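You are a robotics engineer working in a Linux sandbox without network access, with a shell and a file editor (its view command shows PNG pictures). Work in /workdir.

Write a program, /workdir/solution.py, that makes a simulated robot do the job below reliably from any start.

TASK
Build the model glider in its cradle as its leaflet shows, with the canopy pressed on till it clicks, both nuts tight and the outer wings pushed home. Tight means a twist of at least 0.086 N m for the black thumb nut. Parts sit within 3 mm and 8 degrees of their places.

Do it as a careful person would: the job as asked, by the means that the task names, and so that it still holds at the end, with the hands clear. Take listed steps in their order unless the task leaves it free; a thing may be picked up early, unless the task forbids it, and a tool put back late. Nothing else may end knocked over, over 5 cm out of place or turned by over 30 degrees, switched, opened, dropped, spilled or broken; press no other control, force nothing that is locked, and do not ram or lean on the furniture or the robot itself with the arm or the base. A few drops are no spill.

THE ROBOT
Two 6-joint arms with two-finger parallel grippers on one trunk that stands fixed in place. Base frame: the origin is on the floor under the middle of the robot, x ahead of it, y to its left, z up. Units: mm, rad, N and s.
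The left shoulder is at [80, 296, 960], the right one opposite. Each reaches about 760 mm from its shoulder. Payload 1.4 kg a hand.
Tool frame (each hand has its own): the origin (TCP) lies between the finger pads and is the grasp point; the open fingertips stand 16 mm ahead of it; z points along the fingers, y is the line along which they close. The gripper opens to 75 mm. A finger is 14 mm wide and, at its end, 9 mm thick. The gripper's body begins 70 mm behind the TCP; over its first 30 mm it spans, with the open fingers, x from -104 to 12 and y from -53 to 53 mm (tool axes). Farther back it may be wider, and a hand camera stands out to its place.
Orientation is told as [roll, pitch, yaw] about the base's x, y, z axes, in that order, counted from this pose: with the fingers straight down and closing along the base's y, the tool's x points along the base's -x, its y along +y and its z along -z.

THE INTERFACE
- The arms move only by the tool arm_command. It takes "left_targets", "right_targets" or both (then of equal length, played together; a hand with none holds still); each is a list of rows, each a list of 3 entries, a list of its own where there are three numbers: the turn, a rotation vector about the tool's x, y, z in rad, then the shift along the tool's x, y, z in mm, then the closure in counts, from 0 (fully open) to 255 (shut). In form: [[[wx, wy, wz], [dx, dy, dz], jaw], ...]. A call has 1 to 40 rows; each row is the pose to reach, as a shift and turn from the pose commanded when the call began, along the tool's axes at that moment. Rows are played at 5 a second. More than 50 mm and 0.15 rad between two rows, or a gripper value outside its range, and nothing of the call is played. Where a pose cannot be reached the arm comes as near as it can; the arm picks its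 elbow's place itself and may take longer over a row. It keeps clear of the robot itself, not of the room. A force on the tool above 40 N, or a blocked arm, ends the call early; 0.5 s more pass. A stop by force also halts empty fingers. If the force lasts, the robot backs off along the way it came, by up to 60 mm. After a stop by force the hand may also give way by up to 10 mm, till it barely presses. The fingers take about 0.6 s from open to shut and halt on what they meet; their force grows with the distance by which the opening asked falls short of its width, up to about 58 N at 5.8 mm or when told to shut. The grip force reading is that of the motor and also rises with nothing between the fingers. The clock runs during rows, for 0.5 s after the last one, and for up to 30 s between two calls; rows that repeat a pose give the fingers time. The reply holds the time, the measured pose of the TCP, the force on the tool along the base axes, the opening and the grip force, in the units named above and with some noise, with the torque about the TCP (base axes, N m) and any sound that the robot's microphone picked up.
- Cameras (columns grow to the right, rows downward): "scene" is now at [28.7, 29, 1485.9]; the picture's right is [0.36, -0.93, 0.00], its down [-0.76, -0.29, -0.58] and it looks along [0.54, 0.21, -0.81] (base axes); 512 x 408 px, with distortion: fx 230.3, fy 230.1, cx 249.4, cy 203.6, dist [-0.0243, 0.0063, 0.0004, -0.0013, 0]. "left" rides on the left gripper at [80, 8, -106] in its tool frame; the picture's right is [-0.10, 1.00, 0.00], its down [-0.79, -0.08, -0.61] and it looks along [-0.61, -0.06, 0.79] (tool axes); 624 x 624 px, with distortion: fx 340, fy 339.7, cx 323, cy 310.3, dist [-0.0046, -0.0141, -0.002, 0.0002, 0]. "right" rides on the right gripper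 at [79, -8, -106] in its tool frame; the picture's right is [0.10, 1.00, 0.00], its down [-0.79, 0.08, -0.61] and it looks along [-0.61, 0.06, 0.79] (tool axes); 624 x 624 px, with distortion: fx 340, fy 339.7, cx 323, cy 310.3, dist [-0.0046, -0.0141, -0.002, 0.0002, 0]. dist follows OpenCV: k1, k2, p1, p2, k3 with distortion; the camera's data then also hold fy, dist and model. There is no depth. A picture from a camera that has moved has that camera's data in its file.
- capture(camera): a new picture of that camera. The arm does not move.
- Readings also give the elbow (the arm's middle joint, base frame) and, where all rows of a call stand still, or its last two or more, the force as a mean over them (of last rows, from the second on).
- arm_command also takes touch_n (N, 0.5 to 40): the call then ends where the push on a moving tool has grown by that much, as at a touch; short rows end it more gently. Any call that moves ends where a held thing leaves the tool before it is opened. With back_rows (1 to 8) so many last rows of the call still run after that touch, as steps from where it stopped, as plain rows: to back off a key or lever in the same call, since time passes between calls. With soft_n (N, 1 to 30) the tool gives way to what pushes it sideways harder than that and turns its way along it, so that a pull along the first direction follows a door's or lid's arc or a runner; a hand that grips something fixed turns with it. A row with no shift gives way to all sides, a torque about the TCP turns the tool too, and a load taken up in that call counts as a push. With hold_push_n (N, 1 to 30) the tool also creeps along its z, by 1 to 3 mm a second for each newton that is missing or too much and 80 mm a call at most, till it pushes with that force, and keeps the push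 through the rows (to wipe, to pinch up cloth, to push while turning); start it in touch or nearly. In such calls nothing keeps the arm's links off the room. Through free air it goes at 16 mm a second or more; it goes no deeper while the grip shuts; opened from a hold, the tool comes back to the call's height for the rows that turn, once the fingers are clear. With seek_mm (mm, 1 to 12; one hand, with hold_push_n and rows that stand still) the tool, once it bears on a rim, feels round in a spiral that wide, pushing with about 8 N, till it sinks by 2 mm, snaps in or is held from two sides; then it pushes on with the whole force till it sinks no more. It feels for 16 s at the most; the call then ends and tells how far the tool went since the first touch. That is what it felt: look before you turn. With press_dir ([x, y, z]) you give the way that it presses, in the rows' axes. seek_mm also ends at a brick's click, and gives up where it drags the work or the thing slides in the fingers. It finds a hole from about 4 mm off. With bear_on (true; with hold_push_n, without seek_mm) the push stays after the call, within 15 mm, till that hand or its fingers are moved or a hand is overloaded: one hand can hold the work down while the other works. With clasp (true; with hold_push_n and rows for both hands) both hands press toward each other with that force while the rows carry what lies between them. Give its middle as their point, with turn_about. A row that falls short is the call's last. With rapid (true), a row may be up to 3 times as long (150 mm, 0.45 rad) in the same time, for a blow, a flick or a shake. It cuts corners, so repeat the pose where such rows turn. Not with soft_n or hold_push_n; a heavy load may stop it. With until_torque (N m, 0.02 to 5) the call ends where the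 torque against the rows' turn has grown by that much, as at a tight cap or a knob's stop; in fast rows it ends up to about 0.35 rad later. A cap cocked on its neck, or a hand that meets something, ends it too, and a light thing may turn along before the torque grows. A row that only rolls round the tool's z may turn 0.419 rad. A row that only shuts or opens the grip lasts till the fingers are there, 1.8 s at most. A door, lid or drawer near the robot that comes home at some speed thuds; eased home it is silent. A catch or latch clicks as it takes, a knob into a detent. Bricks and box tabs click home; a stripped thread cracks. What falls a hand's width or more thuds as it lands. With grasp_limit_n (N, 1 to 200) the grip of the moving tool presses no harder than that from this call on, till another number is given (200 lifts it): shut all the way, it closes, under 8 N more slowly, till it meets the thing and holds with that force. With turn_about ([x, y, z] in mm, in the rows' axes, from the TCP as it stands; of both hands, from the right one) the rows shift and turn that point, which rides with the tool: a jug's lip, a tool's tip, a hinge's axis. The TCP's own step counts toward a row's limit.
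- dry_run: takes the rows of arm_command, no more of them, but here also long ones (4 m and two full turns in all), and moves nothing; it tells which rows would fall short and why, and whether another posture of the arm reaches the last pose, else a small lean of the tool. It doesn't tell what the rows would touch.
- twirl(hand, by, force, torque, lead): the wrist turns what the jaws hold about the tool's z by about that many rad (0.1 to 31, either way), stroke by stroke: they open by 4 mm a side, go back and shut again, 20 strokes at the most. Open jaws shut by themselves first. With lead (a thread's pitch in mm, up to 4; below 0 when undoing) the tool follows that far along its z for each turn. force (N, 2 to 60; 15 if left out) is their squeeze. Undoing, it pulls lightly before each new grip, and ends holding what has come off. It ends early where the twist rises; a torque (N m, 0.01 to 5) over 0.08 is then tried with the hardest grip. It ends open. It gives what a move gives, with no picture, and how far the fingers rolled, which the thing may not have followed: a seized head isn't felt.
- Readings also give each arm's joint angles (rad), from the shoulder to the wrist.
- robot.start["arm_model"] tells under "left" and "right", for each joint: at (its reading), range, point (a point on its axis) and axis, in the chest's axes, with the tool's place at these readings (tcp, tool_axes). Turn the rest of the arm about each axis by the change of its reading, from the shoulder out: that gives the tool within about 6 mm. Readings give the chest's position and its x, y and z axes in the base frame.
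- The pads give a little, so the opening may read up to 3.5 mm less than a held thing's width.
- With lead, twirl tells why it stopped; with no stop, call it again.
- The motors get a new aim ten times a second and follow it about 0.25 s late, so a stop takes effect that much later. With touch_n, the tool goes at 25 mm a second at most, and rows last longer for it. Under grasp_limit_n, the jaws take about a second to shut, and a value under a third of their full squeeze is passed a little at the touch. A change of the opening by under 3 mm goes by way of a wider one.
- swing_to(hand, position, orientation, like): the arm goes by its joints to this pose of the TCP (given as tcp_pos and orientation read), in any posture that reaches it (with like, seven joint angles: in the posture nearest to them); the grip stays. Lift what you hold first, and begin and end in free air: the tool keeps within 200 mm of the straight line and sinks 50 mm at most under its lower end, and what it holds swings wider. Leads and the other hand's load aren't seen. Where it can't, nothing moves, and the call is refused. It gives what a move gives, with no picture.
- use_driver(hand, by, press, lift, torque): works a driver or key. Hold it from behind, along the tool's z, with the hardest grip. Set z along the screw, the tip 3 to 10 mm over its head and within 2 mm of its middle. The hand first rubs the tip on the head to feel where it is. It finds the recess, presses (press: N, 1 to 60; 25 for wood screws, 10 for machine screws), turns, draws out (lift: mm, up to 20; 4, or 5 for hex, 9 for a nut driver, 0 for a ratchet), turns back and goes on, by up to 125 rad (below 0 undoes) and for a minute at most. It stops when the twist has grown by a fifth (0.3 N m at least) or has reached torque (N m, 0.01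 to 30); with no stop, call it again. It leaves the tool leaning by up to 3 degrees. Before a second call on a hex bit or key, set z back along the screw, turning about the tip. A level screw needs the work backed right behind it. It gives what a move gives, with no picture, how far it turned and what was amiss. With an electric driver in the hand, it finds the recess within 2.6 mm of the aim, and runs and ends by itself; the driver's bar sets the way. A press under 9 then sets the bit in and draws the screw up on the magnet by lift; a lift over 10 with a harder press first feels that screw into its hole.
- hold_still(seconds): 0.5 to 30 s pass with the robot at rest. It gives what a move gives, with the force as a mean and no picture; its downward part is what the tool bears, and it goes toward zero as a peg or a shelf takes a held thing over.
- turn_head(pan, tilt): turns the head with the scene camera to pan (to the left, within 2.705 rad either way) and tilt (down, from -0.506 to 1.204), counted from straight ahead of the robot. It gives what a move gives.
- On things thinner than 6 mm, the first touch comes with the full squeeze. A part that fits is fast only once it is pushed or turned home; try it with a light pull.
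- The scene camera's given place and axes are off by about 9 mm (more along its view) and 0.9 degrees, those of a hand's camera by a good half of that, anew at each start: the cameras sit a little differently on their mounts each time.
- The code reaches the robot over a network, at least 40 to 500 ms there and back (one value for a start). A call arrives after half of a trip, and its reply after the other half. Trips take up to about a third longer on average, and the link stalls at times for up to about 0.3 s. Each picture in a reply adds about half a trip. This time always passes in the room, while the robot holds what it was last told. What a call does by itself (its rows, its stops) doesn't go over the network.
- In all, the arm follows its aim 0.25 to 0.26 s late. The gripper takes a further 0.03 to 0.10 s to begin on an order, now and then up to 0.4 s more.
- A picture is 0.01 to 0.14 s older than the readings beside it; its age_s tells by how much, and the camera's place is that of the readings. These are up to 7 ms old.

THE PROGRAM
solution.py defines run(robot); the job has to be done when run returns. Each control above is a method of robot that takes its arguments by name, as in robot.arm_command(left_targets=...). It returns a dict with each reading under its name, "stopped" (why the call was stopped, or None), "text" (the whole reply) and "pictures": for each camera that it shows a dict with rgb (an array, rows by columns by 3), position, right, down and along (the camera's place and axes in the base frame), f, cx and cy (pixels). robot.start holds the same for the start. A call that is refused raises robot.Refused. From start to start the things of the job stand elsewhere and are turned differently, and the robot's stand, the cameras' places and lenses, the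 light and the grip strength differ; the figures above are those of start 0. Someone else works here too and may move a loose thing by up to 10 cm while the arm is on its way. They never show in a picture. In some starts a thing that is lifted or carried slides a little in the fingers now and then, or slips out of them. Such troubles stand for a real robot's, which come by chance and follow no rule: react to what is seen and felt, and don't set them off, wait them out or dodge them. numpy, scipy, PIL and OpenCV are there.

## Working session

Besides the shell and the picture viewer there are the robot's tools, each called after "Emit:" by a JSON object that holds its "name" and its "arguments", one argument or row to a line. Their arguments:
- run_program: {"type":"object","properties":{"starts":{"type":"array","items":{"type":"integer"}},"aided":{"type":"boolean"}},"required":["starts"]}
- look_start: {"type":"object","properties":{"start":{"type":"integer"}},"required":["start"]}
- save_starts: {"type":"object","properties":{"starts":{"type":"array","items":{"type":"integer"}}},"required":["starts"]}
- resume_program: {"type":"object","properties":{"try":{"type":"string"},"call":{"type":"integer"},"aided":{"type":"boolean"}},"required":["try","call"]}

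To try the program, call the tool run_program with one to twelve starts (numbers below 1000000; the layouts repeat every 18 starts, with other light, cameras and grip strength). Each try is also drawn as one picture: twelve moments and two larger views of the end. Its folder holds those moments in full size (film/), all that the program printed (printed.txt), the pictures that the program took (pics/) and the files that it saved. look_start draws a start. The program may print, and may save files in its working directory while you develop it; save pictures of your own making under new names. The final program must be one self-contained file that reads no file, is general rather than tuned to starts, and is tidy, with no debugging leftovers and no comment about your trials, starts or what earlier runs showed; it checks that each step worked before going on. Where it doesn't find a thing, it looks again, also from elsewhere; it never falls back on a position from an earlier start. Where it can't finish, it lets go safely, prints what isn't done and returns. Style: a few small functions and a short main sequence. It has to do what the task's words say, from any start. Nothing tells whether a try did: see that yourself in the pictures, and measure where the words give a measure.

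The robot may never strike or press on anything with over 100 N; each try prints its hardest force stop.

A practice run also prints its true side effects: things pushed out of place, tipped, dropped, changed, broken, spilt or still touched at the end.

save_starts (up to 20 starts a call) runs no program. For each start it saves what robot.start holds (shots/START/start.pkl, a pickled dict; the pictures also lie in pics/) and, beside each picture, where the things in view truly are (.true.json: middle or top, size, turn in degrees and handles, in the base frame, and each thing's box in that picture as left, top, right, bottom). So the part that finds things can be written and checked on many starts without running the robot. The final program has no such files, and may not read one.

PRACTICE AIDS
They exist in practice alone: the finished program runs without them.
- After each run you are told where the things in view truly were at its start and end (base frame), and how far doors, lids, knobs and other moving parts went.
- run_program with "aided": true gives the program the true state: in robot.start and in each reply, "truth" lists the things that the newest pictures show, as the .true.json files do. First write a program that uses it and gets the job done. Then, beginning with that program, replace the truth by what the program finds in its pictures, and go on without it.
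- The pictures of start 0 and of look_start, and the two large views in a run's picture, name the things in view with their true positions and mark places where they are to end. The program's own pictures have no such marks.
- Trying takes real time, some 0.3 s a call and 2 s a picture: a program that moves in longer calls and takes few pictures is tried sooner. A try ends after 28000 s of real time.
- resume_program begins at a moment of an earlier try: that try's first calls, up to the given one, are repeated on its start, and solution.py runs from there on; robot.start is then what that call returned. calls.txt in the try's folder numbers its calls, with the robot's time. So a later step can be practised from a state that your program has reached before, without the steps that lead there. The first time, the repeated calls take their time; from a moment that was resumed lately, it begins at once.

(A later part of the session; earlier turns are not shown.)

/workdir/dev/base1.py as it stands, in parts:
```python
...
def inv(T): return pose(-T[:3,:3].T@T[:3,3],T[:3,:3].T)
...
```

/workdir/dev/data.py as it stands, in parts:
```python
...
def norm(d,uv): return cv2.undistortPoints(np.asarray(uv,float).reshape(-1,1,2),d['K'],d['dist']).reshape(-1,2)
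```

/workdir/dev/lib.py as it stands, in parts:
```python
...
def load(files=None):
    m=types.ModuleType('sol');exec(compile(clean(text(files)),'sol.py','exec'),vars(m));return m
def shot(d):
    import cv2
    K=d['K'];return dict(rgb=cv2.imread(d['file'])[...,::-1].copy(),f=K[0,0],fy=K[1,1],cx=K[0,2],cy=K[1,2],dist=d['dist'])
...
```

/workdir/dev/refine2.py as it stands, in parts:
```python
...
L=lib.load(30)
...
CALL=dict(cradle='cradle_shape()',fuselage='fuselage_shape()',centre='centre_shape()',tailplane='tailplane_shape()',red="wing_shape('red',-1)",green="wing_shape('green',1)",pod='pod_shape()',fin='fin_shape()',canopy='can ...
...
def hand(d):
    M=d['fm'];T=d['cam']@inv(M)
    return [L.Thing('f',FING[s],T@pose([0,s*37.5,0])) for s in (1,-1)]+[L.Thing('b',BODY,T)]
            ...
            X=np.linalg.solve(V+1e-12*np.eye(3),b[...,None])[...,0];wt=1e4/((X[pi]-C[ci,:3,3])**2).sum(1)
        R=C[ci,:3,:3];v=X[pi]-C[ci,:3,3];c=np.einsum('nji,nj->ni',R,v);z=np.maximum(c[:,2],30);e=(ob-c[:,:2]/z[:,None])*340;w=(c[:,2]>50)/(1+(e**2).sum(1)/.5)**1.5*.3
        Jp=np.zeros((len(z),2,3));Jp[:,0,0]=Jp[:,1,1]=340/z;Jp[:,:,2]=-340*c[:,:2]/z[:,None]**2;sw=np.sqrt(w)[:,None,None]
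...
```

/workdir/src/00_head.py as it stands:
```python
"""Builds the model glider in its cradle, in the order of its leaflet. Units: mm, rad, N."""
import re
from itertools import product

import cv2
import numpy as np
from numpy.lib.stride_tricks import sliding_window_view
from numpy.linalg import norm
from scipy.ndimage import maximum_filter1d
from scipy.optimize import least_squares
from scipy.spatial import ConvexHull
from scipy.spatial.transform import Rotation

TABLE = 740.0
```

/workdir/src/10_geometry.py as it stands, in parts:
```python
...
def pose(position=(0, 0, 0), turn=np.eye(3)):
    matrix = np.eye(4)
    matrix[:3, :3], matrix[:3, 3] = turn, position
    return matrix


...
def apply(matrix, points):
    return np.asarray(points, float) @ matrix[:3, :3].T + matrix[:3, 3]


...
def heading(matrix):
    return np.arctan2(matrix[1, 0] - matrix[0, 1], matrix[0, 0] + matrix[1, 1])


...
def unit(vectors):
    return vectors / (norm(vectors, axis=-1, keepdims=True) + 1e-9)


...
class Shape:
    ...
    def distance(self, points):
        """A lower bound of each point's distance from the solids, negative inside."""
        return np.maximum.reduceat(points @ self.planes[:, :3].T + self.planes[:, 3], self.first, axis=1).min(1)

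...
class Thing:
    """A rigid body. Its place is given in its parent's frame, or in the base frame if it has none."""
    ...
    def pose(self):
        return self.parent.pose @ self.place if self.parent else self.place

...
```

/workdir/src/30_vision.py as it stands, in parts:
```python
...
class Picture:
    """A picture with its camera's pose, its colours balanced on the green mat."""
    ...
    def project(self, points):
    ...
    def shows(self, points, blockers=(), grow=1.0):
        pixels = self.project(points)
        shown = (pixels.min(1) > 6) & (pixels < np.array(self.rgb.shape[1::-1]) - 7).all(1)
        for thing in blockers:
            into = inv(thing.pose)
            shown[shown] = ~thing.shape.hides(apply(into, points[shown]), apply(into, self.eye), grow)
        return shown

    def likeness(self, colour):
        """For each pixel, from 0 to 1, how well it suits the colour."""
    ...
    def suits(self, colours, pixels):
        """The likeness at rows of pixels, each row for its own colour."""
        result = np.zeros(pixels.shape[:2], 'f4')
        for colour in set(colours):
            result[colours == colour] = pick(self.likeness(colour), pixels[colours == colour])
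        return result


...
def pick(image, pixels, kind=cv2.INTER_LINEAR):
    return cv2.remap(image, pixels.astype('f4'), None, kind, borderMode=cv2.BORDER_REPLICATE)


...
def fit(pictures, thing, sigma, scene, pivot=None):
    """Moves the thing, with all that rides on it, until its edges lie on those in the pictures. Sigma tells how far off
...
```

View /tmp/m1.png

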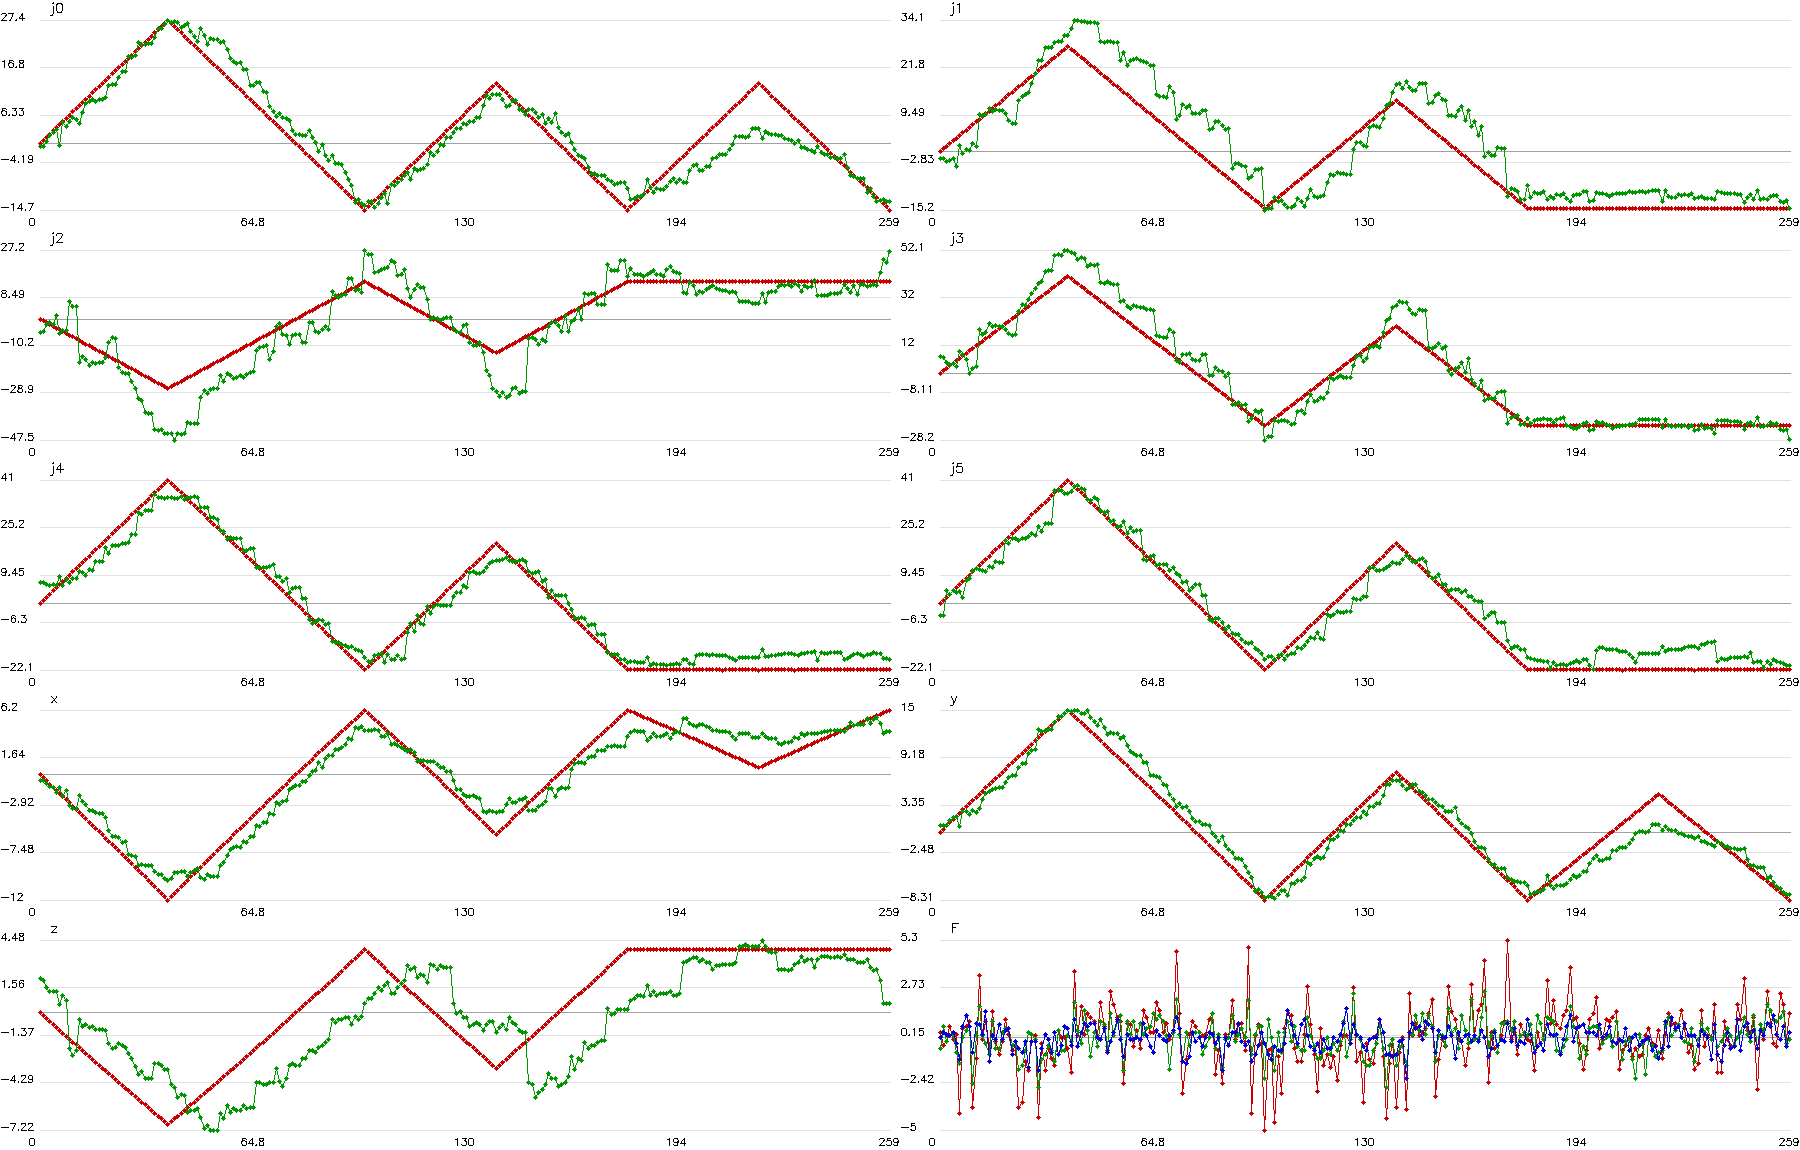

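```bash
cd /workdir; cat >> src/30_vision.py <<'E'


def colour_scores(picture, shape, poses, blockers):
    """For each pose, how well the faces' colours show within the outline and not just outside of it."""
    skin = np.flatnonzero((shape.skin_colour != '') & (shape.distance(shape.skin) > -0.2))[:110]
    edge = np.random.default_rng(0).choice(np.flatnonzero((shape.normal1 != shape.normal2).any(1)), 260)
    turns, shifts = poses[:, :3, :3], poses[:, None, :3, 3]
    view = unit(np.einsum('nji,nj->ni', turns, picture.eye - poses[:, :3, 3]) - shape.middle)
    margin = 2 + 2 * norm(picture.eye - poses[0, :3, 3]) / picture.matrix[0, 0]
    facing = np.maximum(shape.skin_normal[skin] @ view.T, 0)
    on_rim = (shape.normal1[edge] @ view.T) * (shape.normal2[edge] @ view.T) < 0
    inside, outside = (picture.project(points @ turns.transpose(0, 2, 1) + shifts).transpose(1, 0, 2)
                       for points in (shape.skin[skin], shape.points[edge] + margin * unit(shape.outward[edge])))
    within = (picture.suits(shape.skin_colour[skin], inside) * facing).sum(0) / (facing.sum(0) + 1e-6)
    beyond = (picture.suits(shape.colour[edge], outside) * on_rim).sum(0) / (on_rim.sum(0) + 1e-6)
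    return within * (1 - beyond)


def level_poses(places, rest):
    """The resting pose, turned about the vertical and shifted, for rows of (x, y, heading)."""
    poses = np.tile(np.eye(4), (len(places), 1, 1))
    poses[:, :3, :3], poses[:, :2, 3] = Rotation.from_euler('z', places[:, 2:]).as_matrix(), places[:, :2]
    return poses @ rest


def guesses(picture, shape, rest, blockers, count=3):
    """The likeliest few poses of a shape that rests so somewhere on the table, judged by colours."""
    random, middle = np.random.default_rng(0), apply(rest, shape.middle)
    rest, pitch = pose(-middle * (1, 1, 0)) @ rest, np.clip(shape.radius / 5, 3, 12)
    grid = np.array(list(product(np.arange(*WORKSPACE[0], pitch), np.arange(*WORKSPACE[1], pitch), middle[2:])))
    grid = grid[picture.shows(grid)]
    size = int(np.clip(shape.radius * picture.matrix[0, 0] / (picture.eye[2] - TABLE) / 2, 1, 15))
    near_mat = cv2.dilate(picture.likeness('mat'), np.ones((4 * size + 9,) * 2))
    promise = cv2.blur(picture.likeness(shape.solids[0][0]), (size, size)) * near_mat
    promise = pick(promise, picture.project(grid)[None])[0] * picture.shows(grid, blockers, 3.0)
    seeds = grid[np.argsort(-promise)[:min(500, (promise > 0.15).sum())], :2]
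    if not len(seeds):
        return []
    places = np.c_[seeds[random.integers(len(seeds), size=3000)], random.uniform(-np.pi, np.pi, 3000)]
    scale = np.array([pitch, pitch, 0.25])
    for shrink in (1, 0.6, 0.35, 0.2, 0):
        scores = colour_scores(picture, shape, level_poses(places, rest), blockers)
        order = np.argsort(-scores)
        cells = np.floor(places[order] / (scale * (3, 3, 2) * max(shrink, 0.6)))
        best = order[np.sort(np.unique(cells, axis=0, return_index=True)[1])][:60]
        places = np.repeat(places[best], 12, 0)
        places[np.arange(len(places)) % 12 > 0] += random.normal(size=(11 * len(best), 3)) * scale * shrink
    found = []
    for where, score in zip(level_poses(places[::12], rest), scores[best]):
        if score > 0.2 and all(norm(apply(where, shape.corners) - apply(other, shape.corners), axis=1).max() > shape.radius for other in found):
            found.append(where)
    return found[:count]
E
sed -i 's/^TABLE = 740.0/TABLE = 740.0\nWORKSPACE = (160, 740), (-520, 620)/' src/00_head.py
cat > /tmp/s1.py <<'E'
import sys,time; sys.path.insert(0,'/workdir/dev')
from refine2 import *
D=pickle.load(open('/tmp/D14.pkl','rb'));T=pickle.load(open('/workdir/dev/poses14.pkl','rb'))
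S={k:eval(v,vars(L)) for k,v in CALL.items()}
for c in (0,2,4,53,54,55):
    d=D[c];p=L.Picture(lib.shot(d),d['cam']);H=hand(d);print('pic',c,p.eye)
    for k,s in S.items():
        if k=='nut2': continue
        t0=time.time();G=L.guesses(p,s,pose([0,0,T[k][2,3]]),H);t1=time.time();o=''
        for g in G:
            t=L.Thing(k,s,g);q=L.fit([p],t,np.r_[4,4,.7,.004,.004,.08],[t]+H);cs=L.colour_scores(p,s,t.pose[None],H)[0]
            e=min(np.linalg.norm((t.pose-T[n])[:3,3]) for n in T if n.startswith(k));a=np.degrees(L.heading(inv(T[k])@t.pose))
            o+=' | q%.2f c%.2f e%.1f a%.0f'%(q,cs,e,a)
        vis=p.shows(L.apply(T[k],s.skin),H).mean()
        if o or vis>.3: print('  %-9s vis %.1f %.2fs %.2fs'%(k,vis,t1-t0,time.time()-t1),o)
E
python /tmp/s1.py
```

```text
pic 0 [ 260.85  -15.88 1000.52]
  cradle    vis 0.8 0.59s 0.57s  | q0.86 c0.42 e0.3 a0 | q0.10 c0.37 e79.5 a155 | q0.11 c0.34 e176.1 a-164
  fuselage  vis 0.8 0.56s 0.58s  | q0.40 c0.47 e141.3 a-178 | q0.22 c0.43 e442.7 a-93 | q0.31 c0.29 e328.3 a88
  centre    vis 1.0 0.57s 0.32s  | q0.85 c0.90 e0.5 a-0 | q0.45 c0.71 e1.9 a180 | q0.31 c0.65 e294.0 a89
  tailplane vis 1.0 0.55s 0.20s  | q0.96 c0.85 e0.5 a-0 | q0.41 c0.67 e1.1 a-178
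  red       vis 1.0 0.57s 0.36s  | q0.97 c0.88 e0.1 a-0 | q0.14 c0.54 e136.5 a-88 | q0.24 c0.30 e287.4 a-170
  green     vis 0.0 0.61s 0.33s  | q0.22 c0.24 e319.4 a-80 | q0.10 c0.24 e441.4 a10 | q0.32 c0.25 e477.2 a-153
  pod       vis 0.0 0.67s 0.32s  | q0.23 c0.57 e762.5 a121 | q0.10 c0.51 e802.2 a141 | q0.12 c0.47 e729.6 a146
  battery   vis 0.0 0.58s 0.23s  | q0.23 c0.09 e269.2 a-98 | q0.15 c0.18 e291.6 a86
  weight    vis 1.0 0.81s 0.22s  | q0.78 c0.62 e0.1 a-79 | q0.79 c0.60 e0.1 a160
  nut       vis 0.0 0.73s 0.29s  | q0.36 c0.68 e394.4 a-103 | q0.35 c0.70 e394.3 a-166 | q0.32 c0.59 e395.2 a13
pic 2 [ 432.77 -205.8  1107.13]
  cradle    vis 1.0 0.69s 0.69s  | q0.46 c0.43 e18.6 a0 | q0.29 c0.47 e220.1 a-90 | q0.19 c0.39 e150.7 a174
  fuselage  vis 0.0 0.73s 0.68s  | q0.33 c0.45 e774.8 a-18 | q0.21 c0.33 e532.8 a-115 | q0.34 c0.33 e328.5 a-95
  centre    vis 1.0 0.69s 0.33s  | q0.62 c0.72 e0.4 a180 | q0.83 c0.68 e0.2 a-0 | q0.25 c0.54 e441.3 a-8
  tailplane vis 0.9 0.50s 0.34s  | q0.99 c0.75 e0.1 a-0 | q0.25 c0.55 e0.4 a-179 | q0.16 c0.51 e63.6 a-152
  red       vis 1.0 0.68s 0.39s  | q0.91 c0.65 e0.4 a-0 | q0.17 c0.31 e149.8 a-98 | q0.04 c0.27 e459.0 a-73
  green     vis 0.6 0.57s 0.24s  | q0.91 c0.80 e0.3 a0 | q0.15 c0.36 e88.8 a53 | q0.10 c0.34 e92.7 a-53
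  pod       vis 0.0 0.60s 0.34s  | q0.37 c0.41 e406.5 a-179 | q0.19 c0.35 e407.8 a7 | q0.10 c0.34 e515.6 a26
  fin       vis 0.3 0.56s 0.31s  | q0.27 c0.55 e130.3 a-53 | q0.41 c0.50 e137.9 a-8 | q0.37 c0.49 e109.0 a-119
  canopy    vis 1.0 0.55s 0.27s  | q0.59 c0.55 e20.0 a-180 | q0.88 c0.69 e0.2 a-0 | q0.32 c0.32 e40.1 a-35Traceback (most recent call last):
  File "/tmp/s1.py", line 9, in <module>
    t0=time.time();G=L.guesses(p,s,pose([0,0,T[k][2,3]]),H);t1=time.time();o=''
                     ~~~~~~~~~^^^^^^^^^^^^^^^^^^^^^^^^^^^^^
  File "sol.py", line 504, in guesses
  File "sol.py", line 373, in pick
cv2.error: OpenCV(4.12.0) /io/opencv/modules/imgproc/src/imgwarp.cpp:1713: error: (-215:Assertion failed) dst.cols < SHRT_MAX && dst.rows < SHRT_MAX && src.cols < SHRT_MAX && src.rows < SHRT_MAX in function 'remap'
```

```bash
cd /workdir; ls -la . src dev runs
```

```text
.:
total 48
drwxr-xr-x  8 agent agent 4096 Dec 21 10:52 .
drwxr-xr-x 22 root  root  4096 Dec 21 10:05 ..
drwxr-xr-x  2 agent agent 4096 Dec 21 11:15 dev
drwxr-xr-x  2 agent agent 4096 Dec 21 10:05 pics
drwxr-xr-x 11 agent agent 4096 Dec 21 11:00 runs
drwxr-xr-x 20 agent agent 4096 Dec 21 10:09 shots
-rw-r--r--  1 agent agent 4713 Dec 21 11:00 solution.py
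drwxr-xr-x  2 agent agent 4096 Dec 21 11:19 src
drwxr-xr-x  3 agent agent 4096 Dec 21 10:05 start0

dev:
total 1176
drwxr-xr-x 2 agent agent   4096 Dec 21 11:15 .
drwxr-xr-x 8 agent agent   4096 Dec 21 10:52 ..
-rw-r--r-- 1 agent agent   3489 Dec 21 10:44 ba.py
-rw-r--r-- 1 agent agent 978970 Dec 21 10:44 ba_008_start14.pkl
-rw-r--r-- 1 agent agent   1841 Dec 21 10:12 base0.py
-rw-r--r-- 1 agent agent   4001 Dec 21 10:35 base1.py
-rw-r--r-- 1 agent agent    487 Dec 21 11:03 cal14.pkl
-rw-r--r-- 1 agent agent   1203 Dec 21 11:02 cal14.py
-rw-r--r-- 1 agent agent  15802 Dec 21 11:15 cams14.pkl
-rw-r--r-- 1 agent agent  12699 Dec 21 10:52 cams14_0.pkl
-rw-r--r-- 1 agent agent  15802 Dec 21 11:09 cams14_1.pkl
-rw-r--r-- 1 agent agent   1560 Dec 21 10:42 data.py
-rw-r--r-- 1 agent agent   2062 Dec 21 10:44 errfit.py
-rw-r--r-- 1 agent agent   2178 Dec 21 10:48 geo.py
-rw-r--r-- 1 agent agent  28730 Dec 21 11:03 grip.pkl
-rw-r--r-- 1 agent agent   1833 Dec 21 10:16 kin.py
-rw-r--r-- 1 agent agent    447 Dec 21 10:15 kin0.py
-rw-r--r-- 1 agent agent   1252 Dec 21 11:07 lib.py
-rw-r--r-- 1 agent agent   5536 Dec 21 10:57 models_fit.py
-rw-r--r-- 1 agent agent   8562 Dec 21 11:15 models_fit2.py
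-rw-r--r-- 1 agent agent   5064 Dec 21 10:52 models_src.py
-rw-r--r-- 1 agent agent    620 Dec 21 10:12 mont.py
-rw-r--r-- 1 agent agent    749 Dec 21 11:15 ov.py
-rw-r--r-- 1 agent agent   1251 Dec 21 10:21 plot.py
-rw-r--r-- 1 agent agent   2310 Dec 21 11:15 poses14.pkl
-rw-r--r-- 1 agent agent   2310 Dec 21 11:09 poses14_1.pkl
-rw-r--r-- 1 agent agent   8391 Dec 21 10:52 refine.py
-rw-r--r-- 1 agent agent   7665 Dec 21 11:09 refine2.py
-rw-r--r-- 1 agent agent   1691 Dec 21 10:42 sfm.py
-rw-r--r-- 1 agent agent   3803 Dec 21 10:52 shapes.py
-rw-r--r-- 1 agent agent   6093 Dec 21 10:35 survey.py

runs:
total 44
drwxr-xr-x 11 agent agent 4096 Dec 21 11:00 .
drwxr-xr-x  8 agent agent 4096 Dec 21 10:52 ..
drwxr-xr-x  3 agent agent 4096 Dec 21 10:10 002_start1
drwxr-xr-x  4 agent agent 4096 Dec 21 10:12 003_start7
drwxr-xr-x  4 agent agent 4096 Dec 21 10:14 004_start7
drwxr-xr-x  4 agent agent 4096 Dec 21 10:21 005_start14
drwxr-xr-x  4 agent agent 4096 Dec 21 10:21 005_start7
drwxr-xr-x  4 agent agent 4096 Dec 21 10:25 006_start7
drwxr-xr-x  4 agent agent 4096 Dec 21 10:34 007_start14
drwxr-xr-x  4 agent agent 4096 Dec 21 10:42 008_start14
drwxr-xr-x  4 agent agent 4096 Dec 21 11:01 009_start14

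src:
total 48
drwxr-xr-x 2 agent agent  4096 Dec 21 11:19 .
drwxr-xr-x 8 agent agent  4096 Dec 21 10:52 ..
-rw-r--r-- 1 agent agent   467 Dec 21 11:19 00_head.py
-rw-r--r-- 1 agent agent  6452 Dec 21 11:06 10_geometry.py
-rw-r--r-- 1 agent agent  8544 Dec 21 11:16 20_models.py
-rw-r--r-- 1 agent agent 12624 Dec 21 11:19 30_vision.py
```

```bash
cd /workdir; cat src/00_head.py src/10_geometry.py src/20_models.py
```

```text
"""Builds the model glider in its cradle, in the order of its leaflet. Units: mm, rad, N."""
import re
from itertools import product

import cv2
import numpy as np
from numpy.lib.stride_tricks import sliding_window_view
from numpy.linalg import norm
from scipy.ndimage import maximum_filter1d
from scipy.optimize import least_squares
from scipy.spatial import ConvexHull
from scipy.spatial.transform import Rotation

TABLE = 740.0
WORKSPACE = (160, 740), (-520, 620)
# ---------------------------------------------------------------- geometry

def rx(a):
    return np.array([[1, 0, 0], [0, np.cos(a), -np.sin(a)], [0, np.sin(a), np.cos(a)]])


def ry(a):
    return np.array([[np.cos(a), 0, np.sin(a)], [0, 1, 0], [-np.sin(a), 0, np.cos(a)]])


def rz(a):
    return np.array([[np.cos(a), -np.sin(a), 0], [np.sin(a), np.cos(a), 0], [0, 0, 1]])


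def pose(position=(0, 0, 0), turn=np.eye(3)):
    matrix = np.eye(4)
    matrix[:3, :3], matrix[:3, 3] = turn, position
    return matrix


def inv(matrix):
    return pose(-matrix[:3, :3].T @ matrix[:3, 3], matrix[:3, :3].T)


def apply(matrix, points):
    return np.asarray(points, float) @ matrix[:3, :3].T + matrix[:3, 3]


def from_step(step):
    """The pose that a shift and a rotation vector stand for."""
    return pose(step[:3], Rotation.from_rotvec(step[3:6]).as_matrix())


def to_step(matrix):
    return np.r_[matrix[:3, 3], Rotation.from_matrix(matrix[:3, :3]).as_rotvec()]


def heading(matrix):
    return np.arctan2(matrix[1, 0] - matrix[0, 1], matrix[0, 0] + matrix[1, 1])


def raised(matrix, height):
    return pose((0, 0, height)) @ matrix


def unit(vectors):
    return vectors / (norm(vectors, axis=-1, keepdims=True) + 1e-9)


def spread(shift, turn):
    """Standard deviations of a pose, from mm and degrees."""
    return np.r_[np.ones(3) * shift, np.ones(3) * np.radians(turn)]


class Shape:
    """Convex solids (colour, corners) and flat marks (colour, outline, normal), sampled along their edges and faces."""

    def __init__(self, solids, marks=()):
        self.solids, self.marks = solids, marks
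        self.corners = np.vstack([item[1] for item in (*solids, *marks)])
        self.low, self.high = self.corners.min(0), self.corners.max(0)
        self.middle = (self.low + self.high) / 2
        self.radius = norm(self.corners - self.middle, axis=1).max()
        hulls = [ConvexHull(corners) for _, corners in solids]
        planes = [np.unique(hull.equations.round(4), axis=0) for hull in hulls]
        self.planes, self.first = np.vstack(planes), np.cumsum([0] + [len(p) for p in planes[:-1]])
        self.sample_edges(hulls)
        self.sample_faces(hulls)

    def sample_edges(self, hulls):
        edges, base = [], 0
        for (colour, corners), hull in zip(self.solids, hulls):
            for i, k in np.argwhere(hull.neighbors > np.arange(len(hull.neighbors))[:, None]):
                one, other = hull.equations[[i, hull.neighbors[i, k]], :3]
                if colour and one @ other < 0.9999:
                    edges.append((*(base + np.delete(hull.simplices[i], k)), one, other, one + other, one @ other < 0.6, colour))
            base += len(corners)
        for colour, corners, normal in self.marks:
            for k, corner in enumerate(corners):
                inward = corners.mean(0) - corner
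                edges.append((base + k, base + (k + 1) % len(corners), normal, normal, inward, True, colour))
            base += len(corners)
        start, end, *traits = map(np.array, zip(*edges))
        length = norm(self.corners[end] - self.corners[start], axis=1)
        count = np.maximum(1, np.round(length / np.clip(self.radius / 30, 0.7, 2))).astype(int)
        self.start, self.end, self.length = (np.repeat(v, count) for v in (start, end, length / count))
        self.normal1, self.normal2, self.outward, self.sharp, self.colour = (np.repeat(v, count, axis=0) for v in traits)
        self.share = np.concatenate([(np.arange(n) + 0.5) / n for n in count])[:, None]
        self.points = self.corners[self.start] * (1 - self.share) + self.corners[self.end] * self.share
        self.along = unit(self.corners[self.end] - self.corners[self.start])

    def sample_faces(self, hulls, count=500):
        random = np.random.default_rng(0)
        faces = np.vstack([hull.points[hull.simplices] for hull in hulls])
        area = norm(np.cross(faces[:, 1] - faces[:, 0], faces[:, 2] - faces[:, 0]), axis=1)
        chosen = random.choice(len(faces), count, p=area / area.sum())
        self.skin = np.einsum('nk,nkd->nd', random.dirichlet((1, 1, 1), count), faces[chosen])
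        self.skin_normal = np.vstack([hull.equations[:, :3] for hull in hulls])[chosen]
        self.skin_colour = np.repeat([colour for colour, _ in self.solids], [len(h.simplices) for h in hulls])[chosen]

    def distance(self, points):
        """A lower bound of each point's distance from the solids, negative inside."""
        return np.maximum.reduceat(points @ self.planes[:, :3].T + self.planes[:, 3], self.first, axis=1).min(1)

    def hides(self, points, eye, grow):
        """Which points the solids, grown by so much, hide from the eye."""
        ray = eye - points
        nearest = np.clip(((self.middle - points) * ray).sum(1) / (ray * ray).sum(1), 0, 1)
        near = norm(points + nearest[:, None] * ray - self.middle, axis=1) < self.radius + 3
        room = grow - points[near] @ self.planes[:, :3].T - self.planes[:, 3]
        rate = ray[near] @ self.planes[:, :3].T + 1e-9
        enter = np.maximum.reduceat(np.where(rate < 0, room / rate, 0), self.first, axis=1)
        leave = np.minimum.reduceat(np.where(rate > 0, room / rate, 1), self.first, axis=1)
        near[near] = (np.maximum(enter, 0) < leave).any(1)
        return near

    def outline(self, eye):
        """The edge samples that show from the eye, and which of them lie on the silhouette."""
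        one, other = (((eye - self.points) * normal).sum(1) for normal in (self.normal1, self.normal2))
        shown = np.flatnonzero(np.where(self.sharp, np.maximum(one, other) > 0, one * other < 0))
        shown = shown[~self.hides(self.points[shown], eye, -0.15)]
        return shown, (one * other < 0)[shown]


class Thing:
    """A rigid body. Its place is given in its parent's frame, or in the base frame if it has none."""

    def __init__(self, name, shape, place=None, parent=None):
        self.name, self.shape, self.place, self.parent = name, shape, place, parent

    @property
    def pose(self):
        return self.parent.pose @ self.place if self.parent else self.place

    @property
    def middle(self):
        return apply(self.pose, self.shape.middle)

    def put(self, where, parent):
        self.parent, self.place = parent, inv(parent.pose) @ where if parent else where

    def rides_on(self, other):
        return self is other or (self.parent is not None and self.parent.rides_on(other))
# ---------------------------------------------------------------- models of the parts

UP = (0, 0, 1)
COLOURS = {  # typical colour, tolerance of its tint, darkest and lightest value
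    'mat': ((75, 115, 92), 0.03, 40, 190), 'white': ((240, 238, 232), 0.035, 130, 400), 'black': ((42, 44, 43), 0.05, 0, 75),
    'grey': ((68, 70, 72), 0.025, 45, 150), 'steel': ((160, 155, 155), 0.05, 70, 400), 'hole': ((120, 110, 100), 1.0, 0, 400),
    'blue': ((38, 64, 135), 0.08, 50, 230), 'red': ((226, 55, 48), 0.07, 110, 400), 'green': ((58, 185, 92), 0.05, 110, 300),
    'orange': ((237, 122, 38), 0.045, 150, 400), 'yellow': ((160, 135, 22), 0.06, 60, 400), 'brass': ((110, 96, 22), 0.07, 45, 400),
    'copper': ((130, 62, 20), 0.08, 35, 300), 'wood': ((152, 106, 61), 0.04, 60, 250), 'ply': ((205, 173, 116), 0.03, 120, 400)}


def mirrored(points):
    points = np.array(points, float)
    return np.vstack([points, points[::-1] * (1, -1, 1)])


def box(x0, x1, y0, y1, z0, z1):
    return np.array(list(product((x0, x1), (y0, y1), (z0, z1))), float)


def slab(outline, z0, z1):
    return mirrored([(x, y, z) for z in (z0, z1) for x, y in outline])


def oblong(x0, x1, half, z):
    return mirrored([(x0, half, z), (x1, half, z)])


def ring(x, z, radius, count=16):
    angles = np.arange(count) * 2 * np.pi / count
    return np.c_[x + radius * np.cos(angles), radius * np.sin(angles), np.full(count, z)]


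def upright(x, *profile, count=24):
    """A turned body on a vertical axis, from (height, radius) pairs."""
    return np.vstack([ring(x, z, radius, count) for z, radius in profile])


def lying(z, *profile, count=20):
    """A turned body along x, from (x, radius) pairs."""
    return upright(z, *profile, count=count)[:, ::-1]


def cradle_shape():
    def cheek(x0, x1, y0, y1, z0, z1):
        return np.array([(x, y, z) for x in (x0, x1) for y, z in ((y0, z0), (y1, z0), (y1, z1), (y0 + ~2.22, z1), (y0, z1 - ~1.67))])
    plate, half, end, top, post, post_half, inner, outer = ~8.44, ~23.53, ~55.20, ~29.76, ~45.48, ~14.41, ~18.50, ~40.99
    cheeks = [cheek(x0, x1, inner, half, top, ~45.04) for x0, x1 in ((-end, -outer), (outer, end))]
    cheeks.append(cheek(~187.99, ~200.04, ~9.51, post_half, post, ~55.57))
    solids = [('ply', slab([(~-71.03, 36), (~223.77, 36)], 0, plate)), ('wood', box(-end, end, -half, half, plate, top)),
              ('wood', box(~182.14, ~205.85, -post_half, post_half, plate, post))]
    return Shape(solids + [('wood', c * (1, side, 1)) for c in cheeks for side in (1, -1)], [('hole', oblong(~-26.8, ~34.7, ~3.69, top), UP)])


def fuselage_shape():
    deck, half, seat, seat_half, tail, tail_half = ~29.78, ~17.85, ~45.68, ~13.76, ~31.54, ~9.17
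    sections = [(~-116.76, ~3.08, ~22.90, 15), (~-109.36, ~8.67, ~27.03, 8), (~-97.65, ~12.91, ~29.28, 3), (~-81.55, ~16.02, deck, 0),
                (~-59.30, half, deck, 0), (~50.82, half, deck, 0), (~80.31, ~13.68, deck, 8), (~107.32, ~6.77, deck, 18)]
    hull = mirrored([(x, w, top - drop) for x, w, top, _ in sections for drop in (0, 1)])
    belly = mirrored([point for x, w, top, low in sections for point in
                      ((x, w - 0.3, top - 1), (x, w - 0.3, 0.6 * low + 0.4 * top), (x, 0.7 * w, 0.9 * low + 0.1 * top), (x, 0.4 * w, low))])
    solids = [('white', hull), ('', belly), ('black', lying(~23.64, (105, 5), (159, 5))), ('black', box(~-30.4, ~29.3, -3, 3, ~-8.13, 0)),
              ('white', slab([(~-3.95, seat_half), (~50.47, seat_half), (~73.39, ~10.23), (~89.24, ~6.25)], deck, seat)),
              ('white', box(~158.77, ~232.10, -tail_half, tail_half, ~17.71, tail))]
    for x, foot, top, radius in ((~19.31, seat, ~63.33, 2.4), (~43.21, seat, ~52.21, 2), (~175.06, tail, ~45.08, 2.4), (~195.01, tail, ~37.85, 2)):
        solids.append(('steel', upright(x, (foot, radius), (top, radius), count=12)))
    holes = [ring(~-68.63, deck, ~7.41, 24), oblong(~-55.11, ~-14.20, ~9.46, deck), oblong(~65.21, ~82.97, ~2.87, seat), oblong(~207.02, ~226.80, ~2.89, tail)]
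    x0, x1, z0, z1 = ~-55.62, ~44.22, ~17.96, ~22.01
    stripe = np.array([(x0, half, z0), (x1, half, z0), (x1, half, z1), (x0, half, z1)])
    return Shape(solids, [('hole', hole, UP) for hole in holes] + [('hole', stripe * (1, side, 1), (0, side, 0)) for side in (1, -1)])


def aerofoil(y, front=-28, rear=28, thickness=1.0):
    profile = [(-28, 0), (-28, ~4.50), (~-25.18, ~7.17), (~-17.20, ~9.59), (-8, 10), (~6.08, ~8.40), (28, ~2.95), (28, 0)]
    return np.array([(front + (x + 28) / 56 * (rear - front), y, z * thickness) for x, z in profile])


def centre_shape():
    end, front, rear, taper, tip = ~44.37, ~-13.13, ~-3.16, ~65.94, ~70.33
    outline = ((front, end), (rear, end), (rear, taper), (~-5.01, tip), (~-10.43, tip), (front, taper))
    tongue = np.array([(x, y, z) for x, y in outline for z in (~4.68, ~7.28)])
    return Shape([('white', mirrored(aerofoil(end))), ('black', tongue), ('black', tongue * (1, -1, 1))],
                 [('hole', ring(~-10.16, ~9.82, ~2.81), UP), ('hole', ring(~13.65, ~6.06, ~2.45), UP)])


def wing_shape(colour, side):
    joint = aerofoil(~40.24)
    outer = [joint, aerofoil(~110.41, ~-25.94, ~24.84, ~0.87), aerofoil(~155.05, ~-20.14, ~20.91, ~0.66), aerofoil(170, ~-9.22, ~16.83, ~0.41)]
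    x0, x1, z0, z1 = ~-13.67, ~-2.63, ~3.44, ~6.84
    socket = np.array([(x0, 0, z0), (x1, 0, z0), (x1, 0, z1), (x0, 0, z1)])
    return Shape([('white', np.vstack([aerofoil(0), joint]) * (1, side, 1)), (colour, np.vstack(outer) * (1, side, 1))],
                 [('hole', socket, (0, -side, 0))])


def tailplane_shape():
    top, tip = ~5.76, ~66.16
    return Shape([('orange', slab([(~-21.30, ~12.03), (~-10.28, ~58.11), (~-1.20, tip), (21, tip)], 0, top))],
                 [('hole', ring(~-7.19, top, ~2.87), UP), ('hole', ring(~12.79, top, ~2.38), UP)])


def pod_shape():
    axis, radius, rear, hub, prop, half, tab = ~48.71, ~9.16, ~12.02, ~19.07, ~22.22, ~4.46, ~8.55
    stations = ((3, 0.5, ~2.39), (~15.00, ~1.24, ~4.03), (~30.25, 0.8, ~2.32))
    blade = np.array([(prop + s * dx, y, s * dz) for y, dx, dz in stations for s in (1, -1)] + [(prop + 1, 13, 0), (prop - 1, 13, 0)])
    return Shape([('grey', lying(axis, (~-22.17, ~2.13), (~-17.11, ~7.12), (~-9.19, radius), (rear, radius))),
                  ('copper', lying(axis, (rear, 7.5), (hub, 7.5))), ('black', lying(axis, (hub, ~3.75), (~24.80, ~3.58), (~29.45, 0.5), count=10)),
                  ('black', blade + (0, 0, axis)), ('black', blade * (1, -1, -1) + (0, 0, axis)),
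                  ('grey', box(~-10.69, ~10.42, -half, half, 12, axis - 7)), ('grey', box(-tab, tab, -2.5, 2.5, 0, 12))])


def fin_shape():
    top = ~55.83
    outline = ((~-12.17, 0), (~4.79, ~51.86), (~9.81, top), (~25.64, top), (~29.79, ~51.89), (~25.76, 0))
    return Shape([('blue', mirrored([(x, 3, z) for x, z in outline])), ('blue', box(-9.5, 9.5, -2.5, 2.5, -11, 0))])


def canopy_shape():
    sections = ((-46, ~5.71, ~2.57), (~-37.28, ~12.40, ~11.13), (~-22.16, ~16.44, ~17.90), (~0.10, ~17.38, ~21.71), (~24.76, ~17.30, ~21.07), (46, ~16.54, ~19.09))
    arch = np.abs([(np.cos(a), np.sin(a)) for a in np.linspace(0, np.pi / 2, 7)]) ** ~0.66
    return Shape([('blue', mirrored([(x, half * c, height * s) for x, half, height in sections for c, s in arch]))])


def battery_shape():
    label = ~16.88
    return Shape([('yellow', box(-20, 20, -9, 9, 0, 24))], [('yellow', oblong(-label, label, ~6.38, 24), UP)])


def weight_shape():
    return Shape([('brass', upright(0, (0, 5.5), (1.5, 7), (22.5, 7), (24, 5.5)))])


def nut_shape():
    radius = ~8.80
    return Shape([('black', upright(0, (0, radius), (~10.35, radius)))])


def rack_shape(front, rear, half, rail):
    """A holder's plate and its two rails, under a part that lies on them."""
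    return Shape([('wood', box(front, rear, -half, half, -18, -12))]
                 + [('wood', box(front + 5, rear - 5, y - 4, y + 4, -12, 0)) for y in (rail, -rail)])


def finger_shape(side):
    """A finger in the tool's frame, with the jaws shut."""
    sections = ((16, -6.6, 5.7, 0.3, 2.7), (2.2, -18.6, 5.8, 0.35, 5.0), (-12.8, -31.9, 5.9, 1.15, 7.7), (-54.4, -68.7, 6.2, 3.5, 25.0))
    corners = np.array([(x, side * y, z) for z, far, near, inner, outer in sections for x in (far, near) for y in (inner, outer)])
    return Shape([('', corners[k:k + 8]) for k in (0, 4, 8)] + [('', box(-97, 6.2, -25 * side, 26 * side, -64, -55))],
                 [('hole', corners[[2, 6, 14, 15, 11, 3]], (1, 0, 0)), ('hole', corners[[0, 4, 12, 14, 6, 2]], (0, -side, 0))])
```

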